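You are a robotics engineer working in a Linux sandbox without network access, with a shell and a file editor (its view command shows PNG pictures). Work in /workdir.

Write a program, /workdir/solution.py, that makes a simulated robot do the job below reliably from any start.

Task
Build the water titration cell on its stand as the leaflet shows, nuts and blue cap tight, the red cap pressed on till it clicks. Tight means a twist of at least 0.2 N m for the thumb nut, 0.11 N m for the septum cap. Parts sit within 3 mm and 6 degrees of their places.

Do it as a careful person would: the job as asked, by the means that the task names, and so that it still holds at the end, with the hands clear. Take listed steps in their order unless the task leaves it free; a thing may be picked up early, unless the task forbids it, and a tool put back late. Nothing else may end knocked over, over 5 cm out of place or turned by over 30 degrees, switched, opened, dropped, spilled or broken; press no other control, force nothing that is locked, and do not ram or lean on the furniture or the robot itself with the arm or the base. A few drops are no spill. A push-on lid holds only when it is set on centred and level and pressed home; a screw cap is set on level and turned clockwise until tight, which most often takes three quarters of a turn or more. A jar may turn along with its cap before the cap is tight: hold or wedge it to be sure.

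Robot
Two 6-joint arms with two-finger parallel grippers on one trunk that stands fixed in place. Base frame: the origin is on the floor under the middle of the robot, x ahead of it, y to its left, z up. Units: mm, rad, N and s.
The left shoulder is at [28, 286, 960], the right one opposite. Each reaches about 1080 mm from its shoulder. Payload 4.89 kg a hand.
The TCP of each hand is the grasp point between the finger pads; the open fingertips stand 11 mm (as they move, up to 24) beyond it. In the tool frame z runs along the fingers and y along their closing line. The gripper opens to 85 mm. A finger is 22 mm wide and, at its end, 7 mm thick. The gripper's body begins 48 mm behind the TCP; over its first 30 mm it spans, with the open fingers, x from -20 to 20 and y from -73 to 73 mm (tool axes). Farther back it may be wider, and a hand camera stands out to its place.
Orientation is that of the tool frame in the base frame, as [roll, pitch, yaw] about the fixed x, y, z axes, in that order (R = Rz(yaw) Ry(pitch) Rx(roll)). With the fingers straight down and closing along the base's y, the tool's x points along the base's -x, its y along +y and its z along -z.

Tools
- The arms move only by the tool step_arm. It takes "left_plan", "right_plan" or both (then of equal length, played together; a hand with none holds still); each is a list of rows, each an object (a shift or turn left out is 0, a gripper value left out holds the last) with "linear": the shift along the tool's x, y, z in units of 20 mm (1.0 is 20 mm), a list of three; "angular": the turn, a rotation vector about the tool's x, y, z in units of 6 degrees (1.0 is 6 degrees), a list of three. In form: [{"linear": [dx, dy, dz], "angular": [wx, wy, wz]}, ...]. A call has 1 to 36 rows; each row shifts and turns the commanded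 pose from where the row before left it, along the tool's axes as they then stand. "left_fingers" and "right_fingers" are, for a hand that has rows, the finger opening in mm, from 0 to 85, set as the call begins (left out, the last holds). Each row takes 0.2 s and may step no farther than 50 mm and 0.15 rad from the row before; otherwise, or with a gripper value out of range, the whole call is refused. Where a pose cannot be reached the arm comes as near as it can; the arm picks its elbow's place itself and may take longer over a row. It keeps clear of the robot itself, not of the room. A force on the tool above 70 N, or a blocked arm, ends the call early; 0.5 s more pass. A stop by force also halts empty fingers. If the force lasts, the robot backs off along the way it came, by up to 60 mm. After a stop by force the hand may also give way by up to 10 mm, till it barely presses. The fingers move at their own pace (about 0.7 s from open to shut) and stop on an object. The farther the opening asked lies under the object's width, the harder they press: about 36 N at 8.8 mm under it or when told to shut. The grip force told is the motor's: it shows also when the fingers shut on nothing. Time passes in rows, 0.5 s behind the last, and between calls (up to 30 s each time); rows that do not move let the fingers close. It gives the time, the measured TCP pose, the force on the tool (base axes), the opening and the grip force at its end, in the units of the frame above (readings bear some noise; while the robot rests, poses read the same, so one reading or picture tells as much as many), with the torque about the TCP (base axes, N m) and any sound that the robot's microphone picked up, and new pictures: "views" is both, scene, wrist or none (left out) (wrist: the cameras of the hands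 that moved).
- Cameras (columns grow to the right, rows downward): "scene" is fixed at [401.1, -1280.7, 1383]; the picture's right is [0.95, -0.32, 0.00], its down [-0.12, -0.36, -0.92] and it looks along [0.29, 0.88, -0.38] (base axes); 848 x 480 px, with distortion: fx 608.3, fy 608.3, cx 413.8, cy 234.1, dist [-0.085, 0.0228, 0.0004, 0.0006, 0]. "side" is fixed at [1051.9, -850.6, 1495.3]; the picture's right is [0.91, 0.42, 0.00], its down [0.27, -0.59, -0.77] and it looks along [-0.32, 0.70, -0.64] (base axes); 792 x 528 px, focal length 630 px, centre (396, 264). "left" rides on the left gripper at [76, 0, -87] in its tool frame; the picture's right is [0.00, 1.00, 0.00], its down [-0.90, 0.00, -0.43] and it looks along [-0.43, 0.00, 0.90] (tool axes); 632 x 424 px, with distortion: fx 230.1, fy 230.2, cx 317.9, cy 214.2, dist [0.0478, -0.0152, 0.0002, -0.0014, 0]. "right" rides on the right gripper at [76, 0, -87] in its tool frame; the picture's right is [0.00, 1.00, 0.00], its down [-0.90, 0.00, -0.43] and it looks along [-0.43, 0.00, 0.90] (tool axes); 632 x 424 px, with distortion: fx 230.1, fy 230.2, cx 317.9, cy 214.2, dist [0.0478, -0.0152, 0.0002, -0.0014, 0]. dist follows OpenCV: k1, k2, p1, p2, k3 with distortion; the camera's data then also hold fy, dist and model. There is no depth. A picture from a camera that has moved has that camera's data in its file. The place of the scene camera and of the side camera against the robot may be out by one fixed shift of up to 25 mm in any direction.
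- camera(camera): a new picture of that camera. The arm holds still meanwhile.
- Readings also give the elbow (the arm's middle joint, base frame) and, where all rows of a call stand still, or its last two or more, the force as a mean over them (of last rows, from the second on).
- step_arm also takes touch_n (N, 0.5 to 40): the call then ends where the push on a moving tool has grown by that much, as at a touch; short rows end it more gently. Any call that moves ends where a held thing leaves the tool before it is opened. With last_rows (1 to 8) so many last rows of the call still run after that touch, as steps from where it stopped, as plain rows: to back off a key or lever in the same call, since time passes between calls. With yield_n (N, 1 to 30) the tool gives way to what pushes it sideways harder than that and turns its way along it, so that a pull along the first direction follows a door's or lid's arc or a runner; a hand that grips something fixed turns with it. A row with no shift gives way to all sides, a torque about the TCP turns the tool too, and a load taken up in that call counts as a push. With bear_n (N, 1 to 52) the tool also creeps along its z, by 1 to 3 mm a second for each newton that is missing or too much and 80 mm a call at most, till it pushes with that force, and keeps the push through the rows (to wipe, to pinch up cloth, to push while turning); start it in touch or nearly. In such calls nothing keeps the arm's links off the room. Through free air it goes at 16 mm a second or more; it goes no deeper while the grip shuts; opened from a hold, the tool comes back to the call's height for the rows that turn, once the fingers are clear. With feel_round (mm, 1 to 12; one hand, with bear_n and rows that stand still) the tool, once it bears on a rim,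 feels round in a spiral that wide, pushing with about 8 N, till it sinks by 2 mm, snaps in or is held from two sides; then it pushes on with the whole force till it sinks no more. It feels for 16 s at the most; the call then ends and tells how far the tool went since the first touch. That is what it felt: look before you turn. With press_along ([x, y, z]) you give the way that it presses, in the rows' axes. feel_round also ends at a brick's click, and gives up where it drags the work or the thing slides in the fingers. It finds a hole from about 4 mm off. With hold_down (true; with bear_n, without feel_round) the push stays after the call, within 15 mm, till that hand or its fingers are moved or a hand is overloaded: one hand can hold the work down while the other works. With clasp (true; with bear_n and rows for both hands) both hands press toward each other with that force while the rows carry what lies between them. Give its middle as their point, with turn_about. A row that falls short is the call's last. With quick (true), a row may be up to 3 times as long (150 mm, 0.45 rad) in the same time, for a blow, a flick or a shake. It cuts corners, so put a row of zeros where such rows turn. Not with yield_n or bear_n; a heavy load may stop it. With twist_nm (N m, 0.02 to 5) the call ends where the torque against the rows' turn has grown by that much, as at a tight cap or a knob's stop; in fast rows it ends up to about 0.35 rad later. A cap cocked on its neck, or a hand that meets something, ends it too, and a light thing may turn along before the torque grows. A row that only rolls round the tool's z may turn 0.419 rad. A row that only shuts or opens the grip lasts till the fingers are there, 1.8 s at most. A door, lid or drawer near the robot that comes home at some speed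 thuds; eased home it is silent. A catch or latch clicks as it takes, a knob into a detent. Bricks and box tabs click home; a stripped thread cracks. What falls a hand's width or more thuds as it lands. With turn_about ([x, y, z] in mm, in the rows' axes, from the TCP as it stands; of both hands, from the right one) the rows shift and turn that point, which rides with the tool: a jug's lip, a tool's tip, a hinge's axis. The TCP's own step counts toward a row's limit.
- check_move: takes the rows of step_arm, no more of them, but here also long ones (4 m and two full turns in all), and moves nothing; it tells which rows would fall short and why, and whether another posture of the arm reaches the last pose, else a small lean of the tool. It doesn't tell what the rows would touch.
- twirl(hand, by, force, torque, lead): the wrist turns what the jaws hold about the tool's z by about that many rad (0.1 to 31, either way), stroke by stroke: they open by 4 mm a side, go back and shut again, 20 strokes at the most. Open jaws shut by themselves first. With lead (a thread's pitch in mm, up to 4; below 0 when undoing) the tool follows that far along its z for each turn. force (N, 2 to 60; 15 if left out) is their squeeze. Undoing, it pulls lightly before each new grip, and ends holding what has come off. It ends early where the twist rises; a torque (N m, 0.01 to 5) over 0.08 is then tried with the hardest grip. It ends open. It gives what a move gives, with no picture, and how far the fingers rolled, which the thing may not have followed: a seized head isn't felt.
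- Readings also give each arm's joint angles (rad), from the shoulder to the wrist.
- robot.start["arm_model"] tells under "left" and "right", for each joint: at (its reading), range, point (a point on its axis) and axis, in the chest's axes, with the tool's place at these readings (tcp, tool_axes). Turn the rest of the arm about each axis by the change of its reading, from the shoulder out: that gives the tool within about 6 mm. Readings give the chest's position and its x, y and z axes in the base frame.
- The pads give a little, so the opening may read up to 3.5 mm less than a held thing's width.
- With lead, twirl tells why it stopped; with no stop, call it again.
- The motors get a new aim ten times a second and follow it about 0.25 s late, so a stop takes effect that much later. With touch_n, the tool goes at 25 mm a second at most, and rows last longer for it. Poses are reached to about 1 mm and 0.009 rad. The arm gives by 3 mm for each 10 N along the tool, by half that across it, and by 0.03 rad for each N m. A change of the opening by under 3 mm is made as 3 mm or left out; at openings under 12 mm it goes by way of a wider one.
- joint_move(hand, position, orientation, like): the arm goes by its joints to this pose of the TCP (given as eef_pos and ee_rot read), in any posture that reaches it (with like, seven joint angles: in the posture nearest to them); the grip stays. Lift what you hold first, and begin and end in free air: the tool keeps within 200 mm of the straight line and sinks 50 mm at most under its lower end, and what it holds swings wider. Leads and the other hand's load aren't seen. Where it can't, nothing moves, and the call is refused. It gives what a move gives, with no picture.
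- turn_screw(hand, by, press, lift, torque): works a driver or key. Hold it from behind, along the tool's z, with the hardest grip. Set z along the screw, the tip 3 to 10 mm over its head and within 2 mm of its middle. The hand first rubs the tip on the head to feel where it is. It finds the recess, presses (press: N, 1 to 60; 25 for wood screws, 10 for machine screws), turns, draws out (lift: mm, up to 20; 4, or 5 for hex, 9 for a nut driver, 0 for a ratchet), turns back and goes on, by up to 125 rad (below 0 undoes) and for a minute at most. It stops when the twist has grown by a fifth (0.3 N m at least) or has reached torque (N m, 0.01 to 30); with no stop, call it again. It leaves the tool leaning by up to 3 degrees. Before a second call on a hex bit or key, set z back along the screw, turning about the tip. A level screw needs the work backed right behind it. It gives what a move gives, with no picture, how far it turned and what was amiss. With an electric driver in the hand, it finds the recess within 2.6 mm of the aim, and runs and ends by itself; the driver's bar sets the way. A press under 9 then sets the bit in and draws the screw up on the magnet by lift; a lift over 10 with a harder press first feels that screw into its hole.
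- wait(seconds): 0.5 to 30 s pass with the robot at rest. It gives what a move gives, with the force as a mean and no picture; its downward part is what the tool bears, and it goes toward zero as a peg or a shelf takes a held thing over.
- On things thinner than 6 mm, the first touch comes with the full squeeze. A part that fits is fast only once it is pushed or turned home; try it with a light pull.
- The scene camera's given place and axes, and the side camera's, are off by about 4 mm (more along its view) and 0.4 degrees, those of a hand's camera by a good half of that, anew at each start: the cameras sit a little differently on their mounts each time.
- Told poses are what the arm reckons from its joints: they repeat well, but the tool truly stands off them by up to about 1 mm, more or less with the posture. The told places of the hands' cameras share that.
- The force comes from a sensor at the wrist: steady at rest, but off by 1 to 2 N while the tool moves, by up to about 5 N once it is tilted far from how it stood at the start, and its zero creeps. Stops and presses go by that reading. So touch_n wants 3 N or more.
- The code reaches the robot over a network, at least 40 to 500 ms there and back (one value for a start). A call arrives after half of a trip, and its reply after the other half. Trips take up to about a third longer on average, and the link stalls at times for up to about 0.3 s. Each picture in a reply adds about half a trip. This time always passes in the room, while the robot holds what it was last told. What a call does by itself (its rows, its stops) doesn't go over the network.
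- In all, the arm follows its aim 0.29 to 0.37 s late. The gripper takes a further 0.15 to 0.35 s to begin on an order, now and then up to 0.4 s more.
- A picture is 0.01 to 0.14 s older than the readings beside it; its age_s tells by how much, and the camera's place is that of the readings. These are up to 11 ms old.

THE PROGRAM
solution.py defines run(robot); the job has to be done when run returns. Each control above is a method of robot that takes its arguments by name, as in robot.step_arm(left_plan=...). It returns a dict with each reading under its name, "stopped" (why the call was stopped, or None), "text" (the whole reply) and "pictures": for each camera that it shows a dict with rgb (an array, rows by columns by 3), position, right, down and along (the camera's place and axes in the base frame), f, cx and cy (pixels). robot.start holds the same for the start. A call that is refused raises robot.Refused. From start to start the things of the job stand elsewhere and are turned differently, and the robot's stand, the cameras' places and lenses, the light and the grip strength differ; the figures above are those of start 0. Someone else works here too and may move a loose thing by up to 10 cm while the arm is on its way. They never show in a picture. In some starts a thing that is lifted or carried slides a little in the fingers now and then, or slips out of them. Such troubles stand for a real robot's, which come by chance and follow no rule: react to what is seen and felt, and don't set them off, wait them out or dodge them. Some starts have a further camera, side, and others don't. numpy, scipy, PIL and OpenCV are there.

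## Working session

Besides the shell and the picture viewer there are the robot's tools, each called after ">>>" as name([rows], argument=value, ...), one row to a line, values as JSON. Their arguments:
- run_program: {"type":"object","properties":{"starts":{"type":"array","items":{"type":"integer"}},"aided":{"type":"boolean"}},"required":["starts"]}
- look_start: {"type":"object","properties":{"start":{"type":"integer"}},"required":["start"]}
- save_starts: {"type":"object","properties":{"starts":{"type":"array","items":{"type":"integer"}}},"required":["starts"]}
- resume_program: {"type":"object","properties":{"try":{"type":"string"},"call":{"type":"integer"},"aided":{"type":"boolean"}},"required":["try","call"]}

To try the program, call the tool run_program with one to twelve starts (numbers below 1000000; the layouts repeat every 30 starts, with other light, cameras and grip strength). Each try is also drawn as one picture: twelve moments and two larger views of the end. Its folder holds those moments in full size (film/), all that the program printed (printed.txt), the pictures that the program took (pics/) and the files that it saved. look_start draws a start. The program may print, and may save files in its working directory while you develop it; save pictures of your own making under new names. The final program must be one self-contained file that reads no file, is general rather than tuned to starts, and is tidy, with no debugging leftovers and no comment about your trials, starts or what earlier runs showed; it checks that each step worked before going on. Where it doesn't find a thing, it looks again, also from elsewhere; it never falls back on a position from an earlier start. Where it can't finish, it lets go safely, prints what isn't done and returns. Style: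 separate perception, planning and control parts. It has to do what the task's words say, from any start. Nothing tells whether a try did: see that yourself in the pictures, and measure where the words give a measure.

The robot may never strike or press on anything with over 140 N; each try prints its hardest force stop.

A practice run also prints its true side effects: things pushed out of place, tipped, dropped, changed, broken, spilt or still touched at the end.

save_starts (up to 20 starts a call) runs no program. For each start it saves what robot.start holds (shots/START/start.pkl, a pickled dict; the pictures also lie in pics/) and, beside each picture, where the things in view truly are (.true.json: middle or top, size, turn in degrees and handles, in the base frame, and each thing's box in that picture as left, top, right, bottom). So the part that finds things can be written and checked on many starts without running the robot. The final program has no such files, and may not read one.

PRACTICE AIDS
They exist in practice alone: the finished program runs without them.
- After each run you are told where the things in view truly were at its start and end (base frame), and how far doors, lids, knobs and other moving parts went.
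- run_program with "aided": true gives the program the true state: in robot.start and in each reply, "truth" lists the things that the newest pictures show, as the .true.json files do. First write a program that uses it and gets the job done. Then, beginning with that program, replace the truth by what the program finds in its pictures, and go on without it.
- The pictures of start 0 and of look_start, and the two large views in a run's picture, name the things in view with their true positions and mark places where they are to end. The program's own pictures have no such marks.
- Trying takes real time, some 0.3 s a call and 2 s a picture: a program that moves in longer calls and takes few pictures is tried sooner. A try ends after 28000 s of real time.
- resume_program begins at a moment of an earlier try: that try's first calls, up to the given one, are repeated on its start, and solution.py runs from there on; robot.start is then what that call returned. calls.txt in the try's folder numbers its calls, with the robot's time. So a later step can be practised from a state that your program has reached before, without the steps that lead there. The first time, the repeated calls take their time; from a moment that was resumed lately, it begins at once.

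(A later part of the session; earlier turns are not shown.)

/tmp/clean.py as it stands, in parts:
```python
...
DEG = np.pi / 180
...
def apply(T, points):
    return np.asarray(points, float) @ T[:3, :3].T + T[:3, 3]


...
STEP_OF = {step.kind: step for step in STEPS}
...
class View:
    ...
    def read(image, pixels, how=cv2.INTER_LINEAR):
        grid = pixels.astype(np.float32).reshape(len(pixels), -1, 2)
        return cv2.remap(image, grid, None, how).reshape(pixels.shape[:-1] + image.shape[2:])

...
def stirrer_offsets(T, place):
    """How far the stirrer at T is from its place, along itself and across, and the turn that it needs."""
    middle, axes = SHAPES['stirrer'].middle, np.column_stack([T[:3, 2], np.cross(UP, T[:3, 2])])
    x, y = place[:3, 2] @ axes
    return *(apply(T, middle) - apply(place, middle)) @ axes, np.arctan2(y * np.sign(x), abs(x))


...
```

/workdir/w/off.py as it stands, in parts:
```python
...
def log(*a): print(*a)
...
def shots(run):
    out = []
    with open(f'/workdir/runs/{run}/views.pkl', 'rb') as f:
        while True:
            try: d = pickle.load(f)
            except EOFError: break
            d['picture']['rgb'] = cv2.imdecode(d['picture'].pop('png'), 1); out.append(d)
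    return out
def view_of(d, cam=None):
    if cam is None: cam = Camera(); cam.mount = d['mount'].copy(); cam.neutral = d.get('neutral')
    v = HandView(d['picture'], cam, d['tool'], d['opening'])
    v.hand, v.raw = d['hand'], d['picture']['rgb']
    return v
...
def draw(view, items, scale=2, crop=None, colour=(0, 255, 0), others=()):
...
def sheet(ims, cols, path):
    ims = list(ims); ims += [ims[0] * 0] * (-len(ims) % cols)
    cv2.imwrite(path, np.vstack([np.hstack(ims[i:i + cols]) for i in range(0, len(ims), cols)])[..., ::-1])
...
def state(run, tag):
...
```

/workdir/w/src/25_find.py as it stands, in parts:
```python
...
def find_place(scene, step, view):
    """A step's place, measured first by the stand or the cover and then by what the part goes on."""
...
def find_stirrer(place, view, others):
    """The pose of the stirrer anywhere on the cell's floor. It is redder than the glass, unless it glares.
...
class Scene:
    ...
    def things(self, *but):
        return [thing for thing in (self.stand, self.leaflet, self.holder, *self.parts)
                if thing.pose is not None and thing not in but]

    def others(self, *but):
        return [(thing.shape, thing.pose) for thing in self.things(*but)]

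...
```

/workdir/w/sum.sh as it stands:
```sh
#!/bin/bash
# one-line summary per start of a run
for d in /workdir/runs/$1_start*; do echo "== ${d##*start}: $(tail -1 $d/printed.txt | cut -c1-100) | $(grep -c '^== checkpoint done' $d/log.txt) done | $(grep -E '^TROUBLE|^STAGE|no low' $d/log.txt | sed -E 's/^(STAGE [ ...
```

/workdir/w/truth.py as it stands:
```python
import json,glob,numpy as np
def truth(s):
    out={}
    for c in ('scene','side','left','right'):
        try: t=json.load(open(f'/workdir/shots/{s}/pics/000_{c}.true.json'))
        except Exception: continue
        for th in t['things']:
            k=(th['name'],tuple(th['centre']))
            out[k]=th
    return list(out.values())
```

>>> run_program(starts=[656,657,658,659,660,661,662,663,664,665,666,667])

```text
start 656: the program ran to its end; ended at 2076 s after 1004 calls; force stops 0; side effects: none; picture: runs/051_start656/film.png
truly, at the start (base frame, mm): titration cell middle [824.0, 259.0, 780.0], turned 29.0 degrees; cell stirrer middle [544.0, 141.0, 745.0], turned -140.0 degrees; seal ring middle [802.0, 483.0, 744.0], turned -15.0 degrees; cell cover middle [579.0, 401.0, 752.0], turned -60.0 degrees; septum middle [640.0, -185.0, 771.0], turned -56.0 degrees; electrode bush middle [637.0, 15.0, 752.0], turned 9.0 degrees; bored stopper middle [484.0, 101.0, 751.0], turned 38.0 degrees; indicator electrode middle [667.0, -139.0, 794.0], turned -56.0 degrees; drain tube middle [691.0, -178.0, 788.0], turned -56.0 degrees; generator electrode middle [526.0, -293.0, 783.0], turned -125.0 degrees; drying tube middle [866.0, -37.0, 775.0], turned -107.0 degrees; thumb nut middle [714.0, -305.0, 747.0], turned -119.0 degrees; thumb nut middle [544.0, 21.0, 747.0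], turned 43.0 degrees; septum cap middle [583.0, 72.0, 750.0], turned -159.0 degrees; drying tube cap middle [598.0, 196.0, 746.0], turned 40.0 degrees; electrode holder middle [634.0, -133.0, 755.0], turned -56.0 degrees
truly, at the end (base frame, mm): titration cell middle [720.0, 120.0, 806.0], turned 14.0 degrees; cell stirrer middle [719.0, 119.0, 775.0], turned 92.0 degrees; seal ring middle [720.0, 120.0, 846.0], turned -35.0 degrees; cell cover middle [720.0, 119.0, 862.0], turned -90.0 degrees; septum middle [699.0, 140.0, 875.0], turned -45.0 degrees; electrode bush middle [741.0, 99.0, 872.0], turned 9.0 degrees; bored stopper middle [700.0, 99.0, 873.0], turned 65.0 degrees; indicator electrode middle [740.0, 99.0, 867.0], turned -41.0 degrees; drain tube middle [699.0, 99.0, 858.0], turned 1.0 degrees; generator electrode middle [741.0, 140.0, 857.0], turned -124.0 degrees; drying tube middle [741.0, 140.0, 917.0], turned -106.0 degrees; thumb nut middle [750.0, 48.0, 868.0], turned -53.0 degrees; thumb nut middle [750.0, 192.0, 868.0], turned 82.0 degrees; septum cap middle [700.0, 140.0, 876.0], turned -118.0 degrees; drying tube cap middle [741.0, 140.0, 951.0], turned 40.0 degrees
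Trying again, as the left arm did not get through: stopped in row 12 (left hand): the held thing left the tool; the commanded pose is now the measured one.
The cell is built.

start 657: the program ran to its end; ended at 2188 s after 882 calls; force stops 0; side effects: none; picture: runs/051_start657/film.png
truly, at the start (base frame, mm): titration cell middle [932.0, 95.0, 780.0], turned -40.0 degrees; cell stirrer middle [664.0, 70.0, 745.0], turned 175.0 degrees; seal ring middle [888.0, 393.0, 744.0], turned 19.0 degrees; cell cover middle [698.0, 290.0, 752.0], turned 116.0 degrees; septum middle [817.0, -355.0, 771.0], turned -87.0 degrees; electrode bush middle [838.0, -170.0, 750.0], turned -8.0 degrees; bored stopper middle [760.0, -388.0, 751.0], turned -9.0 degrees; indicator electrode middle [864.0, -329.0, 794.0], turned -87.0 degrees; drain tube middle [865.0, -376.0, 788.0], turned -87.0 degrees; generator electrode middle [974.0, -317.0, 783.0], turned 30.0 degrees; drying tube middle [723.0, -34.0, 751.0], turned 38.0 degrees; thumb nut middle [676.0, -59.0, 747.0], turned 168.0 degrees; thumb nut middle [721.0, -222.0, 747.0], turned 154.0 degrees; septum cap middle [664.0, -258.0, 750.0], turned 50.0 degrees; drying tube cap middle [684.0, -105.0, 746.0], turned -8.0 degrees; electrode holder middle [839.0, -308.0, 755.0], turned -87.0 degrees
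truly, at the end (base frame, mm): titration cell middle [820.0, -30.0, 806.0], turned 5.0 degrees; cell stirrer middle [820.0, -30.0, 775.0], turned 91.0 degrees; seal ring middle [820.0, -30.0, 846.0], turned -11.0 degrees; cell cover middle [821.0, -30.0, 862.0], turned -90.0 degrees; septum middle [800.0, -10.0, 875.0], turned -72.0 degrees; electrode bush middle [842.0, -51.0, 872.0], turned 60.0 degrees; bored stopper middle [801.0, -51.0, 873.0], turned 84.0 degrees; indicator electrode middle [842.0, -51.0, 867.0], turned -72.0 degrees; drain tube middle [800.0, -51.0, 858.0], turned -24.0 degrees; generator electrode middle [841.0, -10.0, 857.0], turned 0.0 degrees; drying tube middle [841.0, -10.0, 917.0], turned 41.0 degrees; thumb nut middle [850.0, 42.0, 868.0], turned -149.0 degrees; thumb nut middle [850.0, -102.0, 868.0], turned -150.0 degrees; septum cap middle [800.0, -10.0, 876.0], turned 110.0 degrees; drying tube cap middle [841.0, -10.0, 951.0], turned 6.0 degrees
Trying again, as the fingers met something above the cell.
The cell is built.

start 658: the program ran to its end; ended at 2187 s after 990 calls; force stops 0; side effects: none; picture: runs/051_start658/film.png
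truly, at the start (base frame, mm): titration cell middle [845.0, 137.0, 780.0], turned 124.0 degrees; cell stirrer middle [600.0, 226.0, 745.0], turned -154.0 degrees; seal ring middle [777.0, 362.0, 744.0], turned -179.0 degrees; cell cover middle [584.0, 373.0, 752.0], turned 61.0 degrees; septum middle [794.0, -302.0, 771.0], turned -92.0 degrees; electrode bush middle [618.0, -104.0, 752.0], turned 22.0 degrees; bored stopper middle [645.0, -339.0, 751.0], turned 97.0 degrees; indicator electrode middle [843.0, -280.0, 794.0], turned -92.0 degrees; drain tube middle [839.0, -327.0, 788.0], turned -92.0 degrees; generator electrode middle [598.0, -290.0, 783.0], turned -57.0 degrees; drying tube middle [819.0, -7.0, 775.0], turned 122.0 degrees; thumb nut middle [564.0, 34.0, 747.0], turned -165.0 degrees; thumb nut middle [664.0, -152.0, 747.0], turned 109.0 degrees; septum cap middle [561.0, -159.0, 750.0], turned -175.0 degrees; drying tube cap middle [496.0, -78.0, 746.0], turned 132.0 degrees; electrode holder middle [819.0, -256.0, 755.0], turned -92.0 degrees
truly, at the end (base frame, mm): titration cell middle [721.0, 20.0, 806.0], turned 107.0 degrees; cell stirrer middle [720.0, 21.0, 775.0], turned 89.0 degrees; seal ring middle [719.0, 20.0, 846.0], turned 151.0 degrees; cell cover middle [720.0, 21.0, 862.0], turned -90.0 degrees; septum middle [699.0, 41.0, 875.0], turned -60.0 degrees; electrode bush middle [740.0, 0.0, 872.0], turned 180.0 degrees; bored stopper middle [700.0, 0.0, 873.0], turned 172.0 degrees; indicator electrode middle [740.0, 0.0, 867.0], turned -77.0 degrees; drain tube middle [699.0, 0.0, 858.0], turned -33.0 degrees; generator electrode middle [740.0, 41.0, 857.0], turned -10.0 degrees; drying tube middle [740.0, 41.0, 917.0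], turned -11.0 degrees; thumb nut middle [750.0, -52.0, 868.0], turned -147.0 degrees; thumb nut middle [750.0, 92.0, 868.0], turned 157.0 degrees; septum cap middle [699.0, 41.0, 876.0], turned -124.0 degrees; drying tube cap middle [740.0, 41.0, 951.0], turned 131.0 degrees
Trying again, as the bush is not where it was.
The cell is built.

start 659: the program ran to its end; ended at 2343 s after 1010 calls; force stops 0; side effects: none; picture: runs/051_start659/film.png
truly, at the start (base frame, mm): titration cell middle [952.0, 155.0, 780.0], turned 16.0 degrees; cell stirrer middle [630.0, -174.0, 745.0], turned 100.0 degrees; seal ring middle [892.0, 357.0, 744.0], turned 168.0 degrees; cell cover middle [695.0, 274.0, 752.0], turned 98.0 degrees; septum middle [811.0, -379.0, 771.0], turned -94.0 degrees; electrode bush middle [644.0, -239.0, 752.0], turned 102.0 degrees; bored stopper middle [688.0, -389.0, 751.0], turned 116.0 degrees; indicator electrode middle [861.0, -359.0, 794.0], turned -94.0 degrees; drain tube middle [856.0, -406.0, 788.0], turned -94.0 degrees; generator electrode middle [908.0, -469.0, 783.0], turned 85.0 degrees; drying tube middle [725.0, -70.0, 775.0], turned -28.0 degrees; thumb nut middle [847.0, 68.0, 747.0], turned -173.0 degrees; thumb nut middle [936.0, -327.0, 747.0], turned 133.0 degrees; septum cap middle [613.0, -420.0, 750.0], turned -141.0 degrees; drying tube cap middle [647.0, -92.0, 746.0], turned 85.0 degrees
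truly, at the end (base frame, mm): titration cell middle [820.0, -81.0, 806.0], turned 3.0 degrees; cell stirrer middle [819.0, -81.0, 775.0], turned 90.0 degrees; seal ring middle [820.0, -80.0, 846.0], turned 152.0 degrees; cell cover middle [821.0, -80.0, 862.0], turned -90.0 degrees; septum middle [800.0, -59.0, 875.0], turned -80.0 degrees; electrode bush middle [842.0, -100.0, 872.0], turned 118.0 degrees; bored stopper middle [801.0, -101.0, 873.0], turned -152.0 degrees; indicator electrode middle [842.0, -100.0, 867.0], turned -85.0 degrees; drain tube middle [800.0, -101.0, 858.0], turned -52.0 degrees; generator electrode middle [841.0, -60.0, 857.0], turned 145.0 degrees; drying tube middle [841.0, -60.0, 917.0], turned 17.0 degrees; thumb nut middle [850.0, -152.0, 868.0], turned -117.0 degrees; thumb nut middle [850.0, -8.0, 868.0], turned 154.0 degrees; septum cap middle [800.0, -59.0, 876.0], turned -68.0 degrees; drying tube cap middle [841.0, -60.0, 951.0], turned 86.0 degrees
Trying again, as the cover is not where it was.
Trying again, as the right arm did not get through: stopped in row 4 (right hand): the held thing left the tool; the commanded pose is now the measured one.
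Trying again, as the nut does not go in.
The cell is built.

start 660: the program ran to its end; ended at 2933 s after 1206 calls; force stops 0; side effects: none; picture: runs/051_start660/film.png
truly, at the start (base frame, mm): titration cell middle [769.0, 54.0, 780.0], turned 117.0 degrees; cell stirrer middle [814.0, -247.0, 745.0], turned -116.0 degrees; seal ring middle [1048.0, 291.0, 744.0], turned 91.0 degrees; cell cover middle [736.0, 237.0, 752.0], turned 3.0 degrees; septum middle [865.0, -424.0, 771.0], turned -105.0 degrees; electrode bush middle [687.0, -181.0, 752.0], turned -177.0 degrees; bored stopper middle [793.0, -457.0, 751.0], turned 2.0 degrees; indicator electrode middle [917.0, -414.0, 794.0], turned -105.0 degrees; drain tube middle [904.0, -459.0, 788.0], turned -105.0 degrees; generator electrode middle [702.0, -257.0, 783.0], turned 89.0 degrees; drying tube middle [997.0, -81.0, 775.0], turned -42.0 degrees; thumb nut middle [876.0, -236.0, 747.0], turned 155.0 degrees; thumb nut middle [773.0, -177.0, 747.0], turned 141.0 degrees; septum cap middle [989.0, -218.0, 750.0], turned -38.0 degrees; drying tube cap middle [712.0, -110.0, 746.0], turned 175.0 degrees; electrode holder middle [899.0, -386.0, 755.0], turned -105.0 degrees
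truly, at the end (base frame, mm): titration cell middle [870.0, -80.0, 806.0], turned 102.0 degrees; cell stirrer middle [871.0, -80.0, 775.0], turned -91.0 degrees; seal ring middle [870.0, -80.0, 846.0], turned 72.0 degrees; cell cover middle [870.0, -80.0, 862.0], turned -90.0 degrees; septum middle [849.0, -59.0, 875.0], turned -75.0 degrees; electrode bush middle [891.0, -100.0, 872.0], turned -148.0 degrees; bored stopper middle [850.0, -100.0, 873.0], turned 90.0 degrees; indicator electrode middle [891.0, -100.0, 867.0], turned -74.0 degrees; drain tube middle [850.0, -100.0, 858.0], turned -29.0 degrees; generator electrode middle [890.0, -59.0, 857.0], turned 148.0 degrees; drying tube middle [983.0, -84.0, 751.0], turned -12.0 degrees; thumb nut middle [900.0, -8.0, 868.0], turned -132.0 degrees; thumb nut middle [900.0, -152.0, 868.0], turned 172.0 degrees; septum cap middle [850.0, -59.0, 876.0], turned 17.0 degrees; drying tube cap middle [712.0, -110.0, 746.0], turned 175.0 degrees
Trying again, as the right arm did not get through: stopped in row 9 (right hand): the held thing left the tool; the commanded pose is now the measured one.
Trying again, as there is no way to grip the drying tube.
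Trying again, as there is no way to grip the drying tube.
Trying again, as there is no way to grip the drying tube.
Trying again, as there is no way to grip the drying tube.
Trying again, as the drying tube cannot be found.
Trying again, as there is no way to grip the drying tube.
Stopped: there is no way to grip the drying tube.
Not done: drying tube, red cap.

start 661: the program ran to its end; ended at 1847 s after 822 calls; force stops 0; side effects: none; picture: runs/051_start661/film.png
truly, at the start (base frame, mm): titration cell middle [949.0, 168.0, 780.0], turned -14.0 degrees; cell stirrer middle [931.0, -125.0, 745.0], turned -109.0 degrees; seal ring middle [872.0, 337.0, 744.0], turned 33.0 degrees; cell cover middle [675.0, 315.0, 752.0], turned 70.0 degrees; septum middle [811.0, -278.0, 771.0], turned -90.0 degrees; electrode bush middle [918.0, -325.0, 752.0], turned 48.0 degrees; bored stopper middle [721.0, -2.0, 751.0], turned -54.0 degrees; indicator electrode middle [859.0, -256.0, 794.0], turned -90.0 degrees; drain tube middle [857.0, -302.0, 788.0], turned -90.0 degrees; generator electrode middle [641.0, -254.0, 783.0], turned 136.0 degrees; drying tube middle [635.0, -128.0, 775.0], turned -141.0 degrees; thumb nut middle [717.0, -71.0, 747.0], turned 176.0 degrees; thumb nut middle [851.0, -405.0, 747.0], turned 13.0 degrees; septum cap middle [628.0, 77.0, 750.0], turned 25.0 degrees; drying tube cap middle [689.0, 68.0, 746.0], turned 124.0 degrees; electrode holder middle [835.0, -233.0, 755.0], turned -90.0 degrees
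truly, at the end (base frame, mm): titration cell middle [820.0, 20.0, 806.0], turned 15.0 degrees; cell stirrer middle [819.0, 21.0, 775.0], turned -94.0 degrees; seal ring middle [819.0, 20.0, 846.0], turned 17.0 degrees; cell cover middle [820.0, 21.0, 862.0], turned -90.0 degrees; septum middle [800.0, 41.0, 875.0], turned -60.0 degrees; electrode bush middle [840.0, 0.0, 873.0], turned 62.0 degrees; bored stopper middle [800.0, 0.0, 874.0], turned 3.0 degrees; indicator electrode middle [841.0, 1.0, 868.0], turned -77.0 degrees; drain tube middle [800.0, 0.0, 859.0], turned -30.0 degrees; generator electrode middle [841.0, 41.0, 857.0], turned 151.0 degrees; drying tube middle [841.0, 41.0, 917.0], turned -126.0 degrees; thumb nut middle [850.0, -52.0, 868.0], turned -150.0 degrees; thumb nut middle [850.0, 92.0, 868.0], turned 91.0 degrees; septum cap middle [800.0, 41.0, 876.0], turned 73.0 degrees; drying tube cap middle [841.0, 41.0, 951.0], turned 124.0 degrees
The cell is built.

start 662: the program ran to its end; ended at 1822 s after 773 calls; force stops 0; side effects: none; picture: runs/051_start662/film.png
truly, at the start (base frame, mm): titration cell middle [907.0, 165.0, 780.0], turned -128.0 degrees; cell stirrer middle [612.0, 85.0, 745.0], turned -175.0 degrees; seal ring middle [898.0, 346.0, 744.0], turned -1.0 degrees; cell cover middle [700.0, 281.0, 752.0], turned 119.0 degrees; septum middle [866.0, -381.0, 771.0], turned -74.0 degrees; electrode bush middle [618.0, -7.0, 752.0], turned 53.0 degrees; bored stopper middle [702.0, 11.0, 751.0], turned 163.0 degrees; indicator electrode middle [905.0, -346.0, 794.0], turned -74.0 degrees; drain tube middle [917.0, -391.0, 788.0], turned -74.0 degrees; generator electrode middle [710.0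, -242.0, 783.0], turned 137.0 degrees; drying tube middle [733.0, -337.0, 775.0], turned 98.0 degrees; thumb nut middle [683.0, -56.0, 747.0], turned -10.0 degrees; thumb nut middle [703.0, -135.0, 747.0], turned 140.0 degrees; septum cap middle [625.0, -139.0, 750.0], turned -55.0 degrees; drying tube cap middle [660.0, -205.0, 746.0], turned 167.0 degrees
truly, at the end (base frame, mm): titration cell middle [820.0, -30.0, 806.0], turned -143.0 degrees; cell stirrer middle [821.0, -30.0, 775.0], turned 89.0 degrees; seal ring middle [820.0, -31.0, 846.0], turned -33.0 degrees; cell cover middle [820.0, -29.0, 862.0], turned -90.0 degrees; septum middle [799.0, -9.0, 875.0], turned -60.0 degrees; electrode bush middle [840.0, -49.0, 872.0], turned 35.0 degrees; bored stopper middle [800.0, -50.0, 873.0], turned -149.0 degrees; indicator electrode middle [840.0, -49.0, 867.0], turned -59.0 degrees; drain tube middle [800.0, -50.0, 858.0], turned 2.0 degrees; generator electrode middle [841.0, -9.0, 857.0], turned 106.0 degrees; drying tube middle [841.0, -9.0, 917.0], turned 114.0 degrees; thumb nut middle [850.0, -102.0, 868.0], turned 30.0 degrees; thumb nut middle [850.0, 42.0, 868.0], turned -177.0 degrees; septum cap middle [799.0, -9.0, 876.0], turned -15.0 degrees; drying tube cap middle [841.0, -9.0, 951.0], turned 166.0 degrees
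Trying again, as the left arm did not get through: stopped in row 4 (left hand): the held thing left the tool; the commanded pose is now the measured one.
Trying again, as the red cap is not where it was.
The cell is built.

start 663: the program ran to its end; ended at 2129 s after 951 calls; force stops 0; side effects: none; picture: runs/051_start663/film.png
truly, at the start (base frame, mm): titration cell middle [953.0, 161.0, 780.0], turned 144.0 degrees; cell stirrer middle [782.0, 190.0, 745.0], turned -163.0 degrees; seal ring middle [852.0, 386.0, 744.0], turned 130.0 degrees; cell cover middle [659.0, 304.0, 752.0], turned 61.0 degrees; septum middle [800.0, -221.0, 771.0], turned -101.0 degrees; electrode bush middle [730.0, -287.0, 752.0], turned -145.0 degrees; bored stopper middle [798.0, -306.0, 751.0], turned -14.0 degrees; indicator electrode middle [852.0, -207.0, 794.0], turned -101.0 degrees; drain tube middle [842.0, -253.0, 788.0], turned -101.0 degrees; generator electrode middle [713.0, 11.0, 783.0], turned 63.0 degrees; drying tube middle [731.0, -55.0, 775.0], turned -17.0 degrees; thumb nut middle [918.0, -336.0, 747.0], turned -92.0 degrees; thumb nut middle [628.0, -297.0, 747.0], turned -131.0 degrees; septum cap middle [694.0, -143.0, 750.0], turned -70.0 degrees; drying tube cap middle [971.0, -64.0, 746.0], turned 130.0 degrees; electrode holder middle [832.0, -180.0, 755.0], turned -101.0 degrees
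truly, at the end (base frame, mm): titration cell middle [820.0, 70.0, 806.0], turned -172.0 degrees; cell stirrer middle [819.0, 70.0, 775.0], turned -90.0 degrees; seal ring middle [820.0, 69.0, 846.0], turned 114.0 degrees; cell cover middle [820.0, 69.0, 862.0], turned -90.0 degrees; septum middle [800.0, 90.0, 875.0], turned -75.0 degrees; electrode bush middle [841.0, 49.0, 872.0], turned -112.0 degrees; bored stopper middle [800.0, 49.0, 873.0], turned 32.0 degrees; indicator electrode middle [841.0, 49.0, 867.0], turned -73.0 degrees; drain tube middle [800.0, 48.0, 858.0], turned -41.0 degrees; generator electrode middle [841.0, 90.0, 857.0], turned 33.0 degrees; drying tube middle [841.0, 90.0, 917.0], turned -3.0 degrees; thumb nut middle [850.0, -2.0, 868.0], turned -48.0 degrees; thumb nut middle [850.0, 142.0, 868.0], turned -56.0 degrees; septum cap middle [800.0, 90.0, 876.0], turned -12.0 degrees; drying tube cap middle [841.0, 90.0, 951.0], turned 146.0 degrees
The cell is built.

start 664: the program ran to its end; ended at 2007 s after 1027 calls; force stops 0; side effects: none; picture: runs/051_start664/film.png
truly, at the start (base frame, mm): titration cell middle [827.0, 87.0, 780.0], turned 67.0 degrees; cell stirrer middle [586.0, -216.0, 745.0], turned 78.0 degrees; seal ring middle [821.0, 283.0, 744.0], turned 160.0 degrees; cell cover middle [564.0, 232.0, 752.0], turned -39.0 degrees; septum middle [694.0, -334.0, 771.0], turned -98.0 degrees; electrode bush middle [614.0, 0.0, 752.0], turned -34.0 degrees; bored stopper middle [623.0, -104.0, 751.0], turned 75.0 degrees; indicator electrode middle [744.0, -318.0, 794.0], turned -98.0 degrees; drain tube middle [737.0, -364.0, 788.0], turned -98.0 degrees; generator electrode middle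 [697.0, -448.0, 783.0], turned -125.0 degrees; drying tube middle [495.0, -278.0, 775.0], turned 54.0 degrees; thumb nut middle [904.0, -226.0, 747.0], turned 63.0 degrees; thumb nut middle [592.0, -429.0, 747.0], turned -75.0 degrees; septum cap middle [596.0, -280.0, 750.0], turned 24.0 degrees; drying tube cap middle [521.0, -72.0, 746.0], turned -106.0 degrees; electrode holder middle [724.0, -292.0, 755.0], turned -98.0 degrees
truly, at the end (base frame, mm): titration cell middle [720.0, -30.0, 806.0], turned 37.0 degrees; cell stirrer middle [718.0, -31.0, 775.0], turned -83.0 degrees; seal ring middle [721.0, -31.0, 846.0], turned 130.0 degrees; cell cover middle [719.0, -30.0, 862.0], turned -90.0 degrees; septum middle [699.0, -10.0, 875.0], turned -68.0 degrees; electrode bush middle [740.0, -51.0, 872.0], turned -49.0 degrees; bored stopper middle [699.0, -51.0, 873.0], turned 151.0 degrees; indicator electrode middle [740.0, -51.0, 867.0], turned -82.0 degrees; drain tube middle [699.0, -52.0, 858.0], turned -29.0 degrees; generator electrode middle [740.0, -10.0, 857.0], turned -62.0 degrees; drying tube middle [740.0, -10.0, 917.0], turned 69.0 degrees; thumb nut middle [750.0, 42.0, 868.0], turned 124.0 degrees; thumb nut middle [750.0, -102.0, 868.0], turned -21.0 degrees; septum cap middle [699.0, -10.0, 876.0], turned 98.0 degrees; drying tube cap middle [740.0, -10.0, 951.0], turned -120.0 degrees
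The cell is built.

start 665: the program ran to its end; ended at 1994 s after 995 calls; force stops 0; side effects: none; picture: runs/051_start665/film.png
truly, at the start (base frame, mm): titration cell middle [929.0, 79.0, 780.0], turned 132.0 degrees; cell stirrer middle [741.0, -157.0, 745.0], turned -50.0 degrees; seal ring middle [905.0, 262.0, 744.0], turned 78.0 degrees; cell cover middle [669.0, 313.0, 752.0], turned -129.0 degrees; septum middle [817.0, -339.0, 771.0], turned -83.0 degrees; electrode bush middle [587.0, -66.0, 752.0], turned -138.0 degrees; bored stopper middle [646.0, -244.0, 751.0], turned -178.0 degrees; indicator electrode middle [862.0, -310.0, 794.0], turned -83.0 degrees; drain tube middle [866.0, -356.0, 788.0], turned -83.0 degrees; generator electrode middle [869.0, -445.0, 783.0], turned -80.0 degrees; drying tube middle [638.0, -386.0, 775.0], turned -134.0 degrees; thumb nut middle [929.0, -201.0, 747.0], turned -106.0 degrees; thumb nut middle [1043.0, -274.0, 747.0], turned 83.0 degrees; septum cap middle [667.0, -21.0, 750.0], turned -143.0 degrees; drying tube cap middle [690.0, -242.0, 746.0], turned 146.0 degrees; electrode holder middle [835.0, -291.0, 755.0], turned -83.0 degrees
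truly, at the end (base frame, mm): titration cell middle [819.0, -30.0, 806.0], turned 117.0 degrees; cell stirrer middle [819.0, -30.0, 775.0], turned -91.0 degrees; seal ring middle [819.0, -31.0, 846.0], turned 48.0 degrees; cell cover middle [820.0, -30.0, 862.0], turned -90.0 degrees; septum middle [799.0, -9.0, 875.0], turned -60.0 degrees; electrode bush middle [841.0, -50.0, 872.0], turned -139.0 degrees; bored stopper middle [799.0, -50.0, 873.0], turned -103.0 degrees; indicator electrode middle [841.0, -50.0, 867.0], turned -67.0 degrees; drain tube middle [799.0, -51.0, 858.0], turned -17.0 degrees; generator electrode middle [840.0, -9.0, 857.0], turned -95.0 degrees; drying tube middle [840.0, -10.0, 917.0], turned -104.0 degrees; thumb nut middle [850.0, -102.0, 868.0], turned -62.0 degrees; thumb nut middle [850.0, 42.0, 868.0], turned 133.0 degrees; septum cap middle [799.0, -9.0, 876.0], turned -112.0 degrees; drying tube cap middle [840.0, -10.0, 951.0], turned 161.0 degrees
Trying again, as the red cap is not in the jaws.
The cell is built.

start 666: the program ran to its end; ended at 2080 s after 1060 calls; force stops 0; side effects: none; picture: runs/051_start666/film.png
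truly, at the start (base frame, mm): titration cell middle [905.0, 217.0, 780.0], turned -88.0 degrees; cell stirrer middle [884.0, 121.0, 745.0], turned 85.0 degrees; seal ring middle [974.0, 444.0, 744.0], turned 173.0 degrees; cell cover middle [654.0, 335.0, 752.0], turned 130.0 degrees; septum middle [707.0, -249.0, 771.0], turned -103.0 degrees; electrode bush middle [844.0, -47.0, 752.0], turned -150.0 degrees; bored stopper middle [582.0, -225.0, 751.0], turned -131.0 degrees; indicator electrode middle [759.0, -237.0, 794.0], turned -103.0 degrees; drain tube middle [747.0, -282.0, 788.0], turned -103.0 degrees; generator electrode middle [578.0, -74.0, 783.0], turned 51.0 degrees; drying tube middle [919.0, -173.0, 775.0], turned 134.0 degrees; thumb nut middle [583.0, -5.0, 747.0], turned 166.0 degrees; thumb nut middle [654.0, 119.0, 747.0], turned -133.0 degrees; septum cap middle [564.0, 188.0, 750.0], turned -25.0 degrees; drying tube cap middle [574.0, -166.0, 746.0], turned -56.0 degrees; electrode holder middle [741.0, -209.0, 755.0], turned -103.0 degrees
truly, at the end (base frame, mm): titration cell middle [770.0, 70.0, 806.0], turned -87.0 degrees; cell stirrer middle [770.0, 70.0, 775.0], turned 90.0 degrees; seal ring middle [770.0, 71.0, 846.0], turned 157.0 degrees; cell cover middle [770.0, 70.0, 862.0], turned -90.0 degrees; septum middle [750.0, 90.0, 875.0], turned -73.0 degrees; electrode bush middle [791.0, 49.0, 872.0], turned 151.0 degrees; bored stopper middle [750.0, 49.0, 873.0], turned 52.0 degrees; indicator electrode middle [791.0, 49.0, 867.0], turned -74.0 degrees; drain tube middle [749.0, 49.0, 858.0], turned -44.0 degrees; generator electrode middle [790.0, 90.0, 857.0], turned 36.0 degrees; drying tube middle [790.0, 90.0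, 917.0], turned 164.0 degrees; thumb nut middle [800.0, -2.0, 868.0], turned -146.0 degrees; thumb nut middle [800.0, 142.0, 868.0], turned -103.0 degrees; septum cap middle [750.0, 90.0, 876.0], turned 3.0 degrees; drying tube cap middle [790.0, 90.0, 951.0], turned -26.0 degrees
Trying again, as the stopper is not where it was.
The cell is built.

start 667: the program ran to its end; ended at 1965 s after 940 calls; force stops 0; side effects: none; picture: runs/051_start667/film.png
truly, at the start (base frame, mm): titration cell middle [864.0, 142.0, 780.0], turned 16.0 degrees; cell stirrer middle [645.0, -53.0, 745.0], turned 55.0 degrees; seal ring middle [778.0, 323.0, 744.0], turned -45.0 degrees; cell cover middle [648.0, 90.0, 752.0], turned 92.0 degrees; septum middle [830.0, -354.0, 771.0], turned -112.0 degrees; electrode bush middle [805.0, 53.0, 751.0], turned 171.0 degrees; bored stopper middle [736.0, -421.0, 751.0], turned 17.0 degrees; indicator electrode middle [884.0, -351.0, 794.0], turned -112.0 degrees; drain tube middle [865.0, -393.0, 788.0], turned -112.0 degrees; generator electrode middle [935.0, -15.0, 783.0], turned -101.0 degrees; drying tube middle [848.0, -459.0, 775.0], turned -59.0 degrees; thumb nut middle [794.0, -529.0, 747.0], turned 169.0 degrees; thumb nut middle [634.0, -171.0, 747.0], turned -105.0 degrees; septum cap middle [943.0, -78.0, 750.0], turned -153.0 degrees; drying tube cap middle [794.0, -478.0, 746.0], turned -152.0 degrees; electrode holder middle [870.0, -320.0, 755.0], turned -112.0 degrees
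truly, at the end (base frame, mm): titration cell middle [820.0, -79.0, 806.0], turned -30.0 degrees; cell stirrer middle [820.0, -81.0, 775.0], turned 89.0 degrees; seal ring middle [820.0, -79.0, 846.0], turned -44.0 degrees; cell cover middle [820.0, -81.0, 862.0], turned -90.0 degrees; septum middle [799.0, -60.0, 875.0], turned -88.0 degrees; electrode bush middle [840.0, -101.0, 872.0], turned -106.0 degrees; bored stopper middle [799.0, -101.0, 873.0], turned 108.0 degrees; indicator electrode middle [840.0, -101.0, 867.0], turned -85.0 degrees; drain tube middle [799.0, -101.0, 858.0], turned -46.0 degrees; generator electrode middle [840.0, -60.0, 857.0], turned -56.0 degrees; drying tube middle [840.0, -60.0, 917.0], turned -29.0 degrees; thumb nut middle [850.0, -8.0, 868.0], turned -110.0 degrees; thumb nut middle [850.0, -152.0, 868.0], turned -63.0 degrees; septum cap middle [799.0, -60.0, 876.0], turned 48.0 degrees; drying tube cap middle [840.0, -60.0, 951.0], turned -123.0 degrees
Trying again, as the right arm did not get through: stopped in row 27 (right hand): the held thing left the tool; the commanded pose is now the measured one.
The cell is built.
```

```bash
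cd /workdir/w; ./sum.sh 051 400; echo; grep -E "BAR|SIGHT stirrer|borrow|checkpoint done[23] " ../runs/051_start664/log.txt | cut -c1-150; echo; grep -nE "TROUBLE|PLAN drying|STAGE|locate drying|checkpoint done12" ../runs/051_start660/log.txt | tail -32 | cut -c1-170
```

```text
== 656: The cell is built. | 15 done | !left arm did not get through: stopped in row 12 (left hand): held thi;
== 657: The cell is built. | 15 done | STAGE bush right;STAGE drying tube left;!fingers met something above cell;
== 658: The cell is built. | 15 done | STAGE bush right;STAGE bush left;!bush is not where it was;STAGE bush right;
== 659: The cell is built. | 15 done | !cover is not where it was;!right arm did not get through: stopped in row 4 (right hand): held th;STAGE nut right;STAGE nut right;!nut does not go in;
== 660: Not done: drying tube, red cap. | 13 done | STAGE drying tube right;!right arm did not get through: stopped in row 9 (right hand): held th;!there is no way to grip drying tube;!there is no way to grip drying tube;!there is no way to grip drying tube;!there is no way to grip drying tube;!drying tube cannot be found;!there is no way to grip drying tube;!there is no way to grip drying tube;
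== 661: The cell is built. | 15 done | 
== 662: The cell is built. | 15 done | !left arm did not get through: stopped in row 4 (left hand): held thin;!red cap is not where it was;
== 663: The cell is built. | 15 done | STAGE stirrer left;
== 664: The cell is built. | 15 done | 
== 665: The cell is built. | 15 done | !red cap is not in jaws;
== 666: The cell is built. | 15 done | STAGE stopper right;!stopper is not where it was;STAGE stopper right;STAGE stopper right;
== 667: The cell is built. | 15 done | STAGE bush right;STAGE bush right;!right arm did not get through: stopped in row 27 (right hand): held t;STAGE bush right;STAGE bush right;

   SIGHT stirrer [12.91 -5.79  0.  ] 0.33 48
== checkpoint done2 call 81 cpu 46
PLAN borrow right 4.4 tilt [1, 0]
BAR a -9.5 b 11.9 skew 56.5 m 0.39 gap None
BAR a -8.7 b -0.2 skew 57.5 m 0.38 gap [-0.  -0.6]
BAR a -8.6 b -9.0 skew 73.5 m 0.26 gap [ 0.3 -0.6]
BAR a -8.9 b -12.2 skew 77.5 m 0.24 gap [ 0.2 -0.5]
BAR a -8.0 b -1.1 skew 84.5 m 0.35 gap [ 0.4 -0.9]
BAR a 5.9 b 12.9 skew -78.0 m 0.27 gap [-1.  1.]
BAR a 5.2 b 0.8 skew -70.5 m 0.38 gap [-0.  0.]
BAR a 3.4 b 11.2 skew -52.5 m 0.37 gap [-1.   0.4]
BAR a 3.6 b 0.3 skew -50.5 m 0.37 gap [ 0.2 -0.1]
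BAR a 0.7 b 0.2 skew -50.5 m 0.30 gap [-0.4 -1.1]
BAR a 2.8 b -7.7 skew -31.0 m 0.27 gap [-0.4  0. ]
BAR a 4.2 b 2.5 skew -13.0 m 0.33 gap [-0.6 -0.2]
BAR a -0.4 b 2.5 skew -7.5 m 0.31 gap [-0.1  0.5]
BAR a 0.5 b -0.1 skew 2.0 m 0.31 gap [0.9 0.6]
== checkpoint done3 call 218 cpu 58

1088:   locate drying tube [(0.38, array([983., -85., 751.]), 0.0), (0.02, array([976., -97., 775.]), -1.0)]
1109:   locate drying tube [(0.37, array([982., -85., 751.]), 0.0), (0.07, array([ 970., -100.,  775.]), 1.0)]
1110:TROUBLE there is no way to grip the drying tube
1122:   locate drying tube [(0.31, array([978., -84., 751.]), 0.0), (0.01, array([ 880., -103.,  896.]), -1.0)]
1129:   locate drying tube [(0.38, array([983., -85., 751.]), 0.0), (0.01, array([973., -94., 775.]), 1.0)]
1148:   locate drying tube [(0.38, array([983., -85., 751.]), 0.0), (0.03, array([ 880., -103.,  894.]), -1.0)]
1169:   locate drying tube [(0.39, array([983., -84., 751.]), 0.0), (0.08, array([ 971., -100.,  775.]), 1.0)]
1170:TROUBLE there is no way to grip the drying tube
1183:   locate drying tube [(0.07, array([982., -70., 751.]), -0.0), (0.02, array([ 881., -100.,  893.]), -1.0)]
1202:   locate drying tube [(0.35, array([983., -85., 751.]), 0.0), (0.0, array([ 880., -103.,  895.]), -1.0)]
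1209:   locate drying tube [(0.34, array([983., -85., 751.]), 0.0), (0.02, array([ 907., -112.,  871.]), -0.0)]
1230:   locate drying tube [(0.34, array([983., -85., 751.]), 0.0), (0.06, array([ 971., -100.,  775.]), 1.0)]
1231:TROUBLE there is no way to grip the drying tube
1243:   locate drying tube [(0.04, array([982., -96., 751.]), 0.0), (0.02, array([1067.,  -43.,  775.]), 1.0)]
1262:   locate drying tube [(0.34, array([983., -85., 751.]), 0.0), (0.06, array([ 971., -103.,  775.]), 1.0)]
1269:   locate drying tube [(0.39, array([983., -85., 751.]), 0.0), (0.06, array([972., -99., 775.]), 1.0)]
1290:   locate drying tube [(0.4, array([983., -85., 751.]), 0.0), (0.08, array([ 973., -100.,  775.]), 1.0)]
1291:TROUBLE there is no way to grip the drying tube
1303:   locate drying tube [(0.06, array([970., -86., 751.]), -0.0), (0.02, array([1067.,  -43.,  775.]), 1.0)]
1322:   locate drying tube [(0.33, array([983., -85., 751.]), 0.0), (0.01, array([ 626., -559.,  775.]), 1.0)]
1329:   locate drying tube [(0.24, array([970., -96., 751.]), -0.0), (0.03, array([972., -98., 775.]), 1.0)]
1350:   locate drying tube [(0.33, array([983., -85., 751.]), 0.0), (0.06, array([ 970., -100.,  775.]), 1.0)]
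1351:TROUBLE the drying tube cannot be found
1373:   locate drying tube [(0.41, array([983., -85., 751.]), 0.0), (0.1, array([ 975., -100.,  775.]), -1.0)]
1380:   locate drying tube [(0.4, array([983., -85., 751.]), 0.0), (-0.0, array([ 907., -112.,  871.]), -0.0)]
1400:   locate drying tube [(0.4, array([983., -85., 751.]), 0.0), (0.07, array([ 971., -100.,  775.]), 1.0)]
1401:TROUBLE there is no way to grip the drying tube
1413:   locate drying tube [(0.21, array([ 978., -100.,  751.]), -0.0), (0.0, array([977., -93., 775.]), 1.0)]
1432:   locate drying tube [(0.32, array([983., -85., 751.]), 0.0), (0.05, array([ 974., -102.,  775.]), 1.0)]
1439:   locate drying tube [(0.38, array([983., -85., 751.]), 0.0), (0.04, array([ 970., -100.,  775.]), 1.0)]
1459:   locate drying tube [(0.38, array([983., -85., 751.]), 0.0), (0.05, array([ 973., -100.,  775.]), 1.0)]
1460:TROUBLE there is no way to grip the drying tube
```

View /workdir/runs/051_start660/film.png

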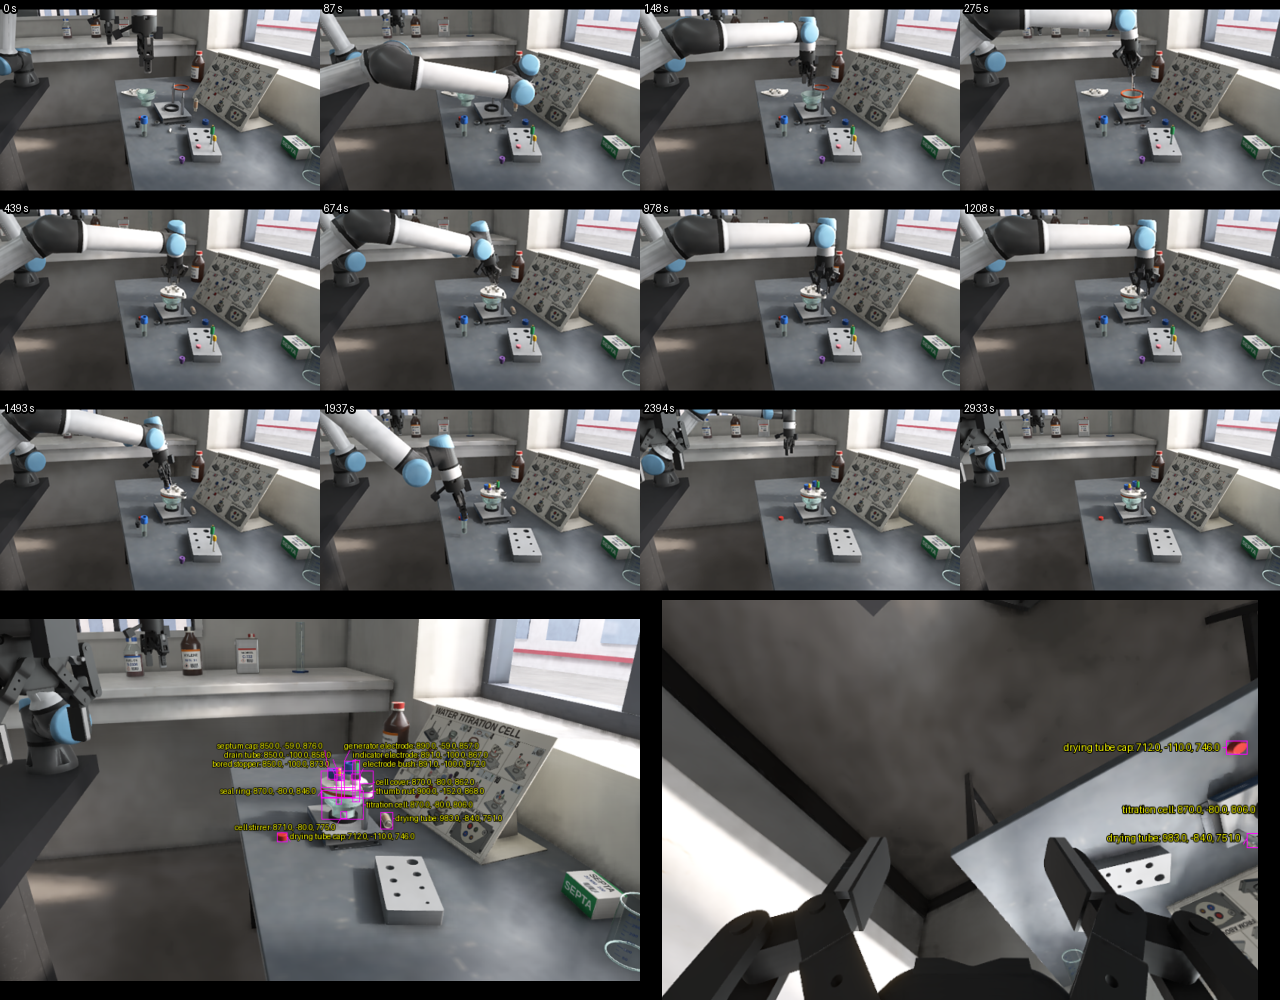

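```bash
cd /workdir/w; grep -B8 -E "^BAR" ../runs/051_start664/log.txt | grep -E "shot|BAR" | tail -8 | cut -c1-80; cat > t68.py <<'E'
from off import *
import sys
run = sys.argv[1]
L = open(f'/workdir/runs/{run}/log.txt').read().split('\n')
ns = []; n = 0
for l in L:
    if l.startswith('   shot'): n = int(l.split()[1])
    if l.startswith('BAR'): ns.append(n)
S = {d['n']: d for d in shots(run)}
sc = state(run, 'done2'); st = sc['stirrer']; ims = []; ims2 = []
for n in ns[-3:] + [ns[-1] + 1]:
    d = S[n]; v = view_of(d)
    for t, (k, P, f, ih) in zip(sc.things(), d['things']): t.pose = P
    place = find_place(sc, STEP_OF['stirrer'], v); T = find_stirrer(place, v, sc.others(st))
    print(n, np.round(stirrer_offsets(T, place) * np.array([1, 1, 1 / DEG]), 1))
    c = apply(place, st.shape.middle)
    ims.append(draw(v, [], 8, (c, 30))); ims2.append(draw(v, [(st.shape, T)], 8, (c, 30)))
sheet(ims + ims2, 4, 'a.png')
E
python3 t68.py 051_start664 | grep -v mark; grep -nE "TROUBLE|STAGE|checkpoint (survey|done0)" ../runs/051_start660/log.txt | head -5 | cut -c1-200
```

```text
   shot 31
BAR a 2.8 b -7.7 skew -31.0 m 0.27 gap [-0.4  0. ]
   shot 32
BAR a 4.2 b 2.5 skew -13.0 m 0.33 gap [-0.6 -0.2]
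   shot 33
BAR a -0.4 b 2.5 skew -7.5 m 0.31 gap [-0.1  0.5]
   shot 34
BAR a 0.5 b -0.1 skew 2.0 m 0.31 gap [0.9 0.6]
32 [  4.2   2.5 -14. ]
33 [-0.4  2.5 -7.5]
34 [ 0.5 -0.1  2. ]
35 [ 21.7   6.  -73. ]
40:== checkpoint survey call 21 cpu 33
41:STAGE drying tube right 5.5 [751.07 400.25 740.  ] 1.0 1.0 [52, 52] 22
53:TROUBLE the right arm did not get through: stopped in row 9 (right hand): the held thing left the tool; the commanded pose is now the measured one
80:== checkpoint done0 call 49 cpu 45
1110:TROUBLE there is no way to grip the drying tube
```

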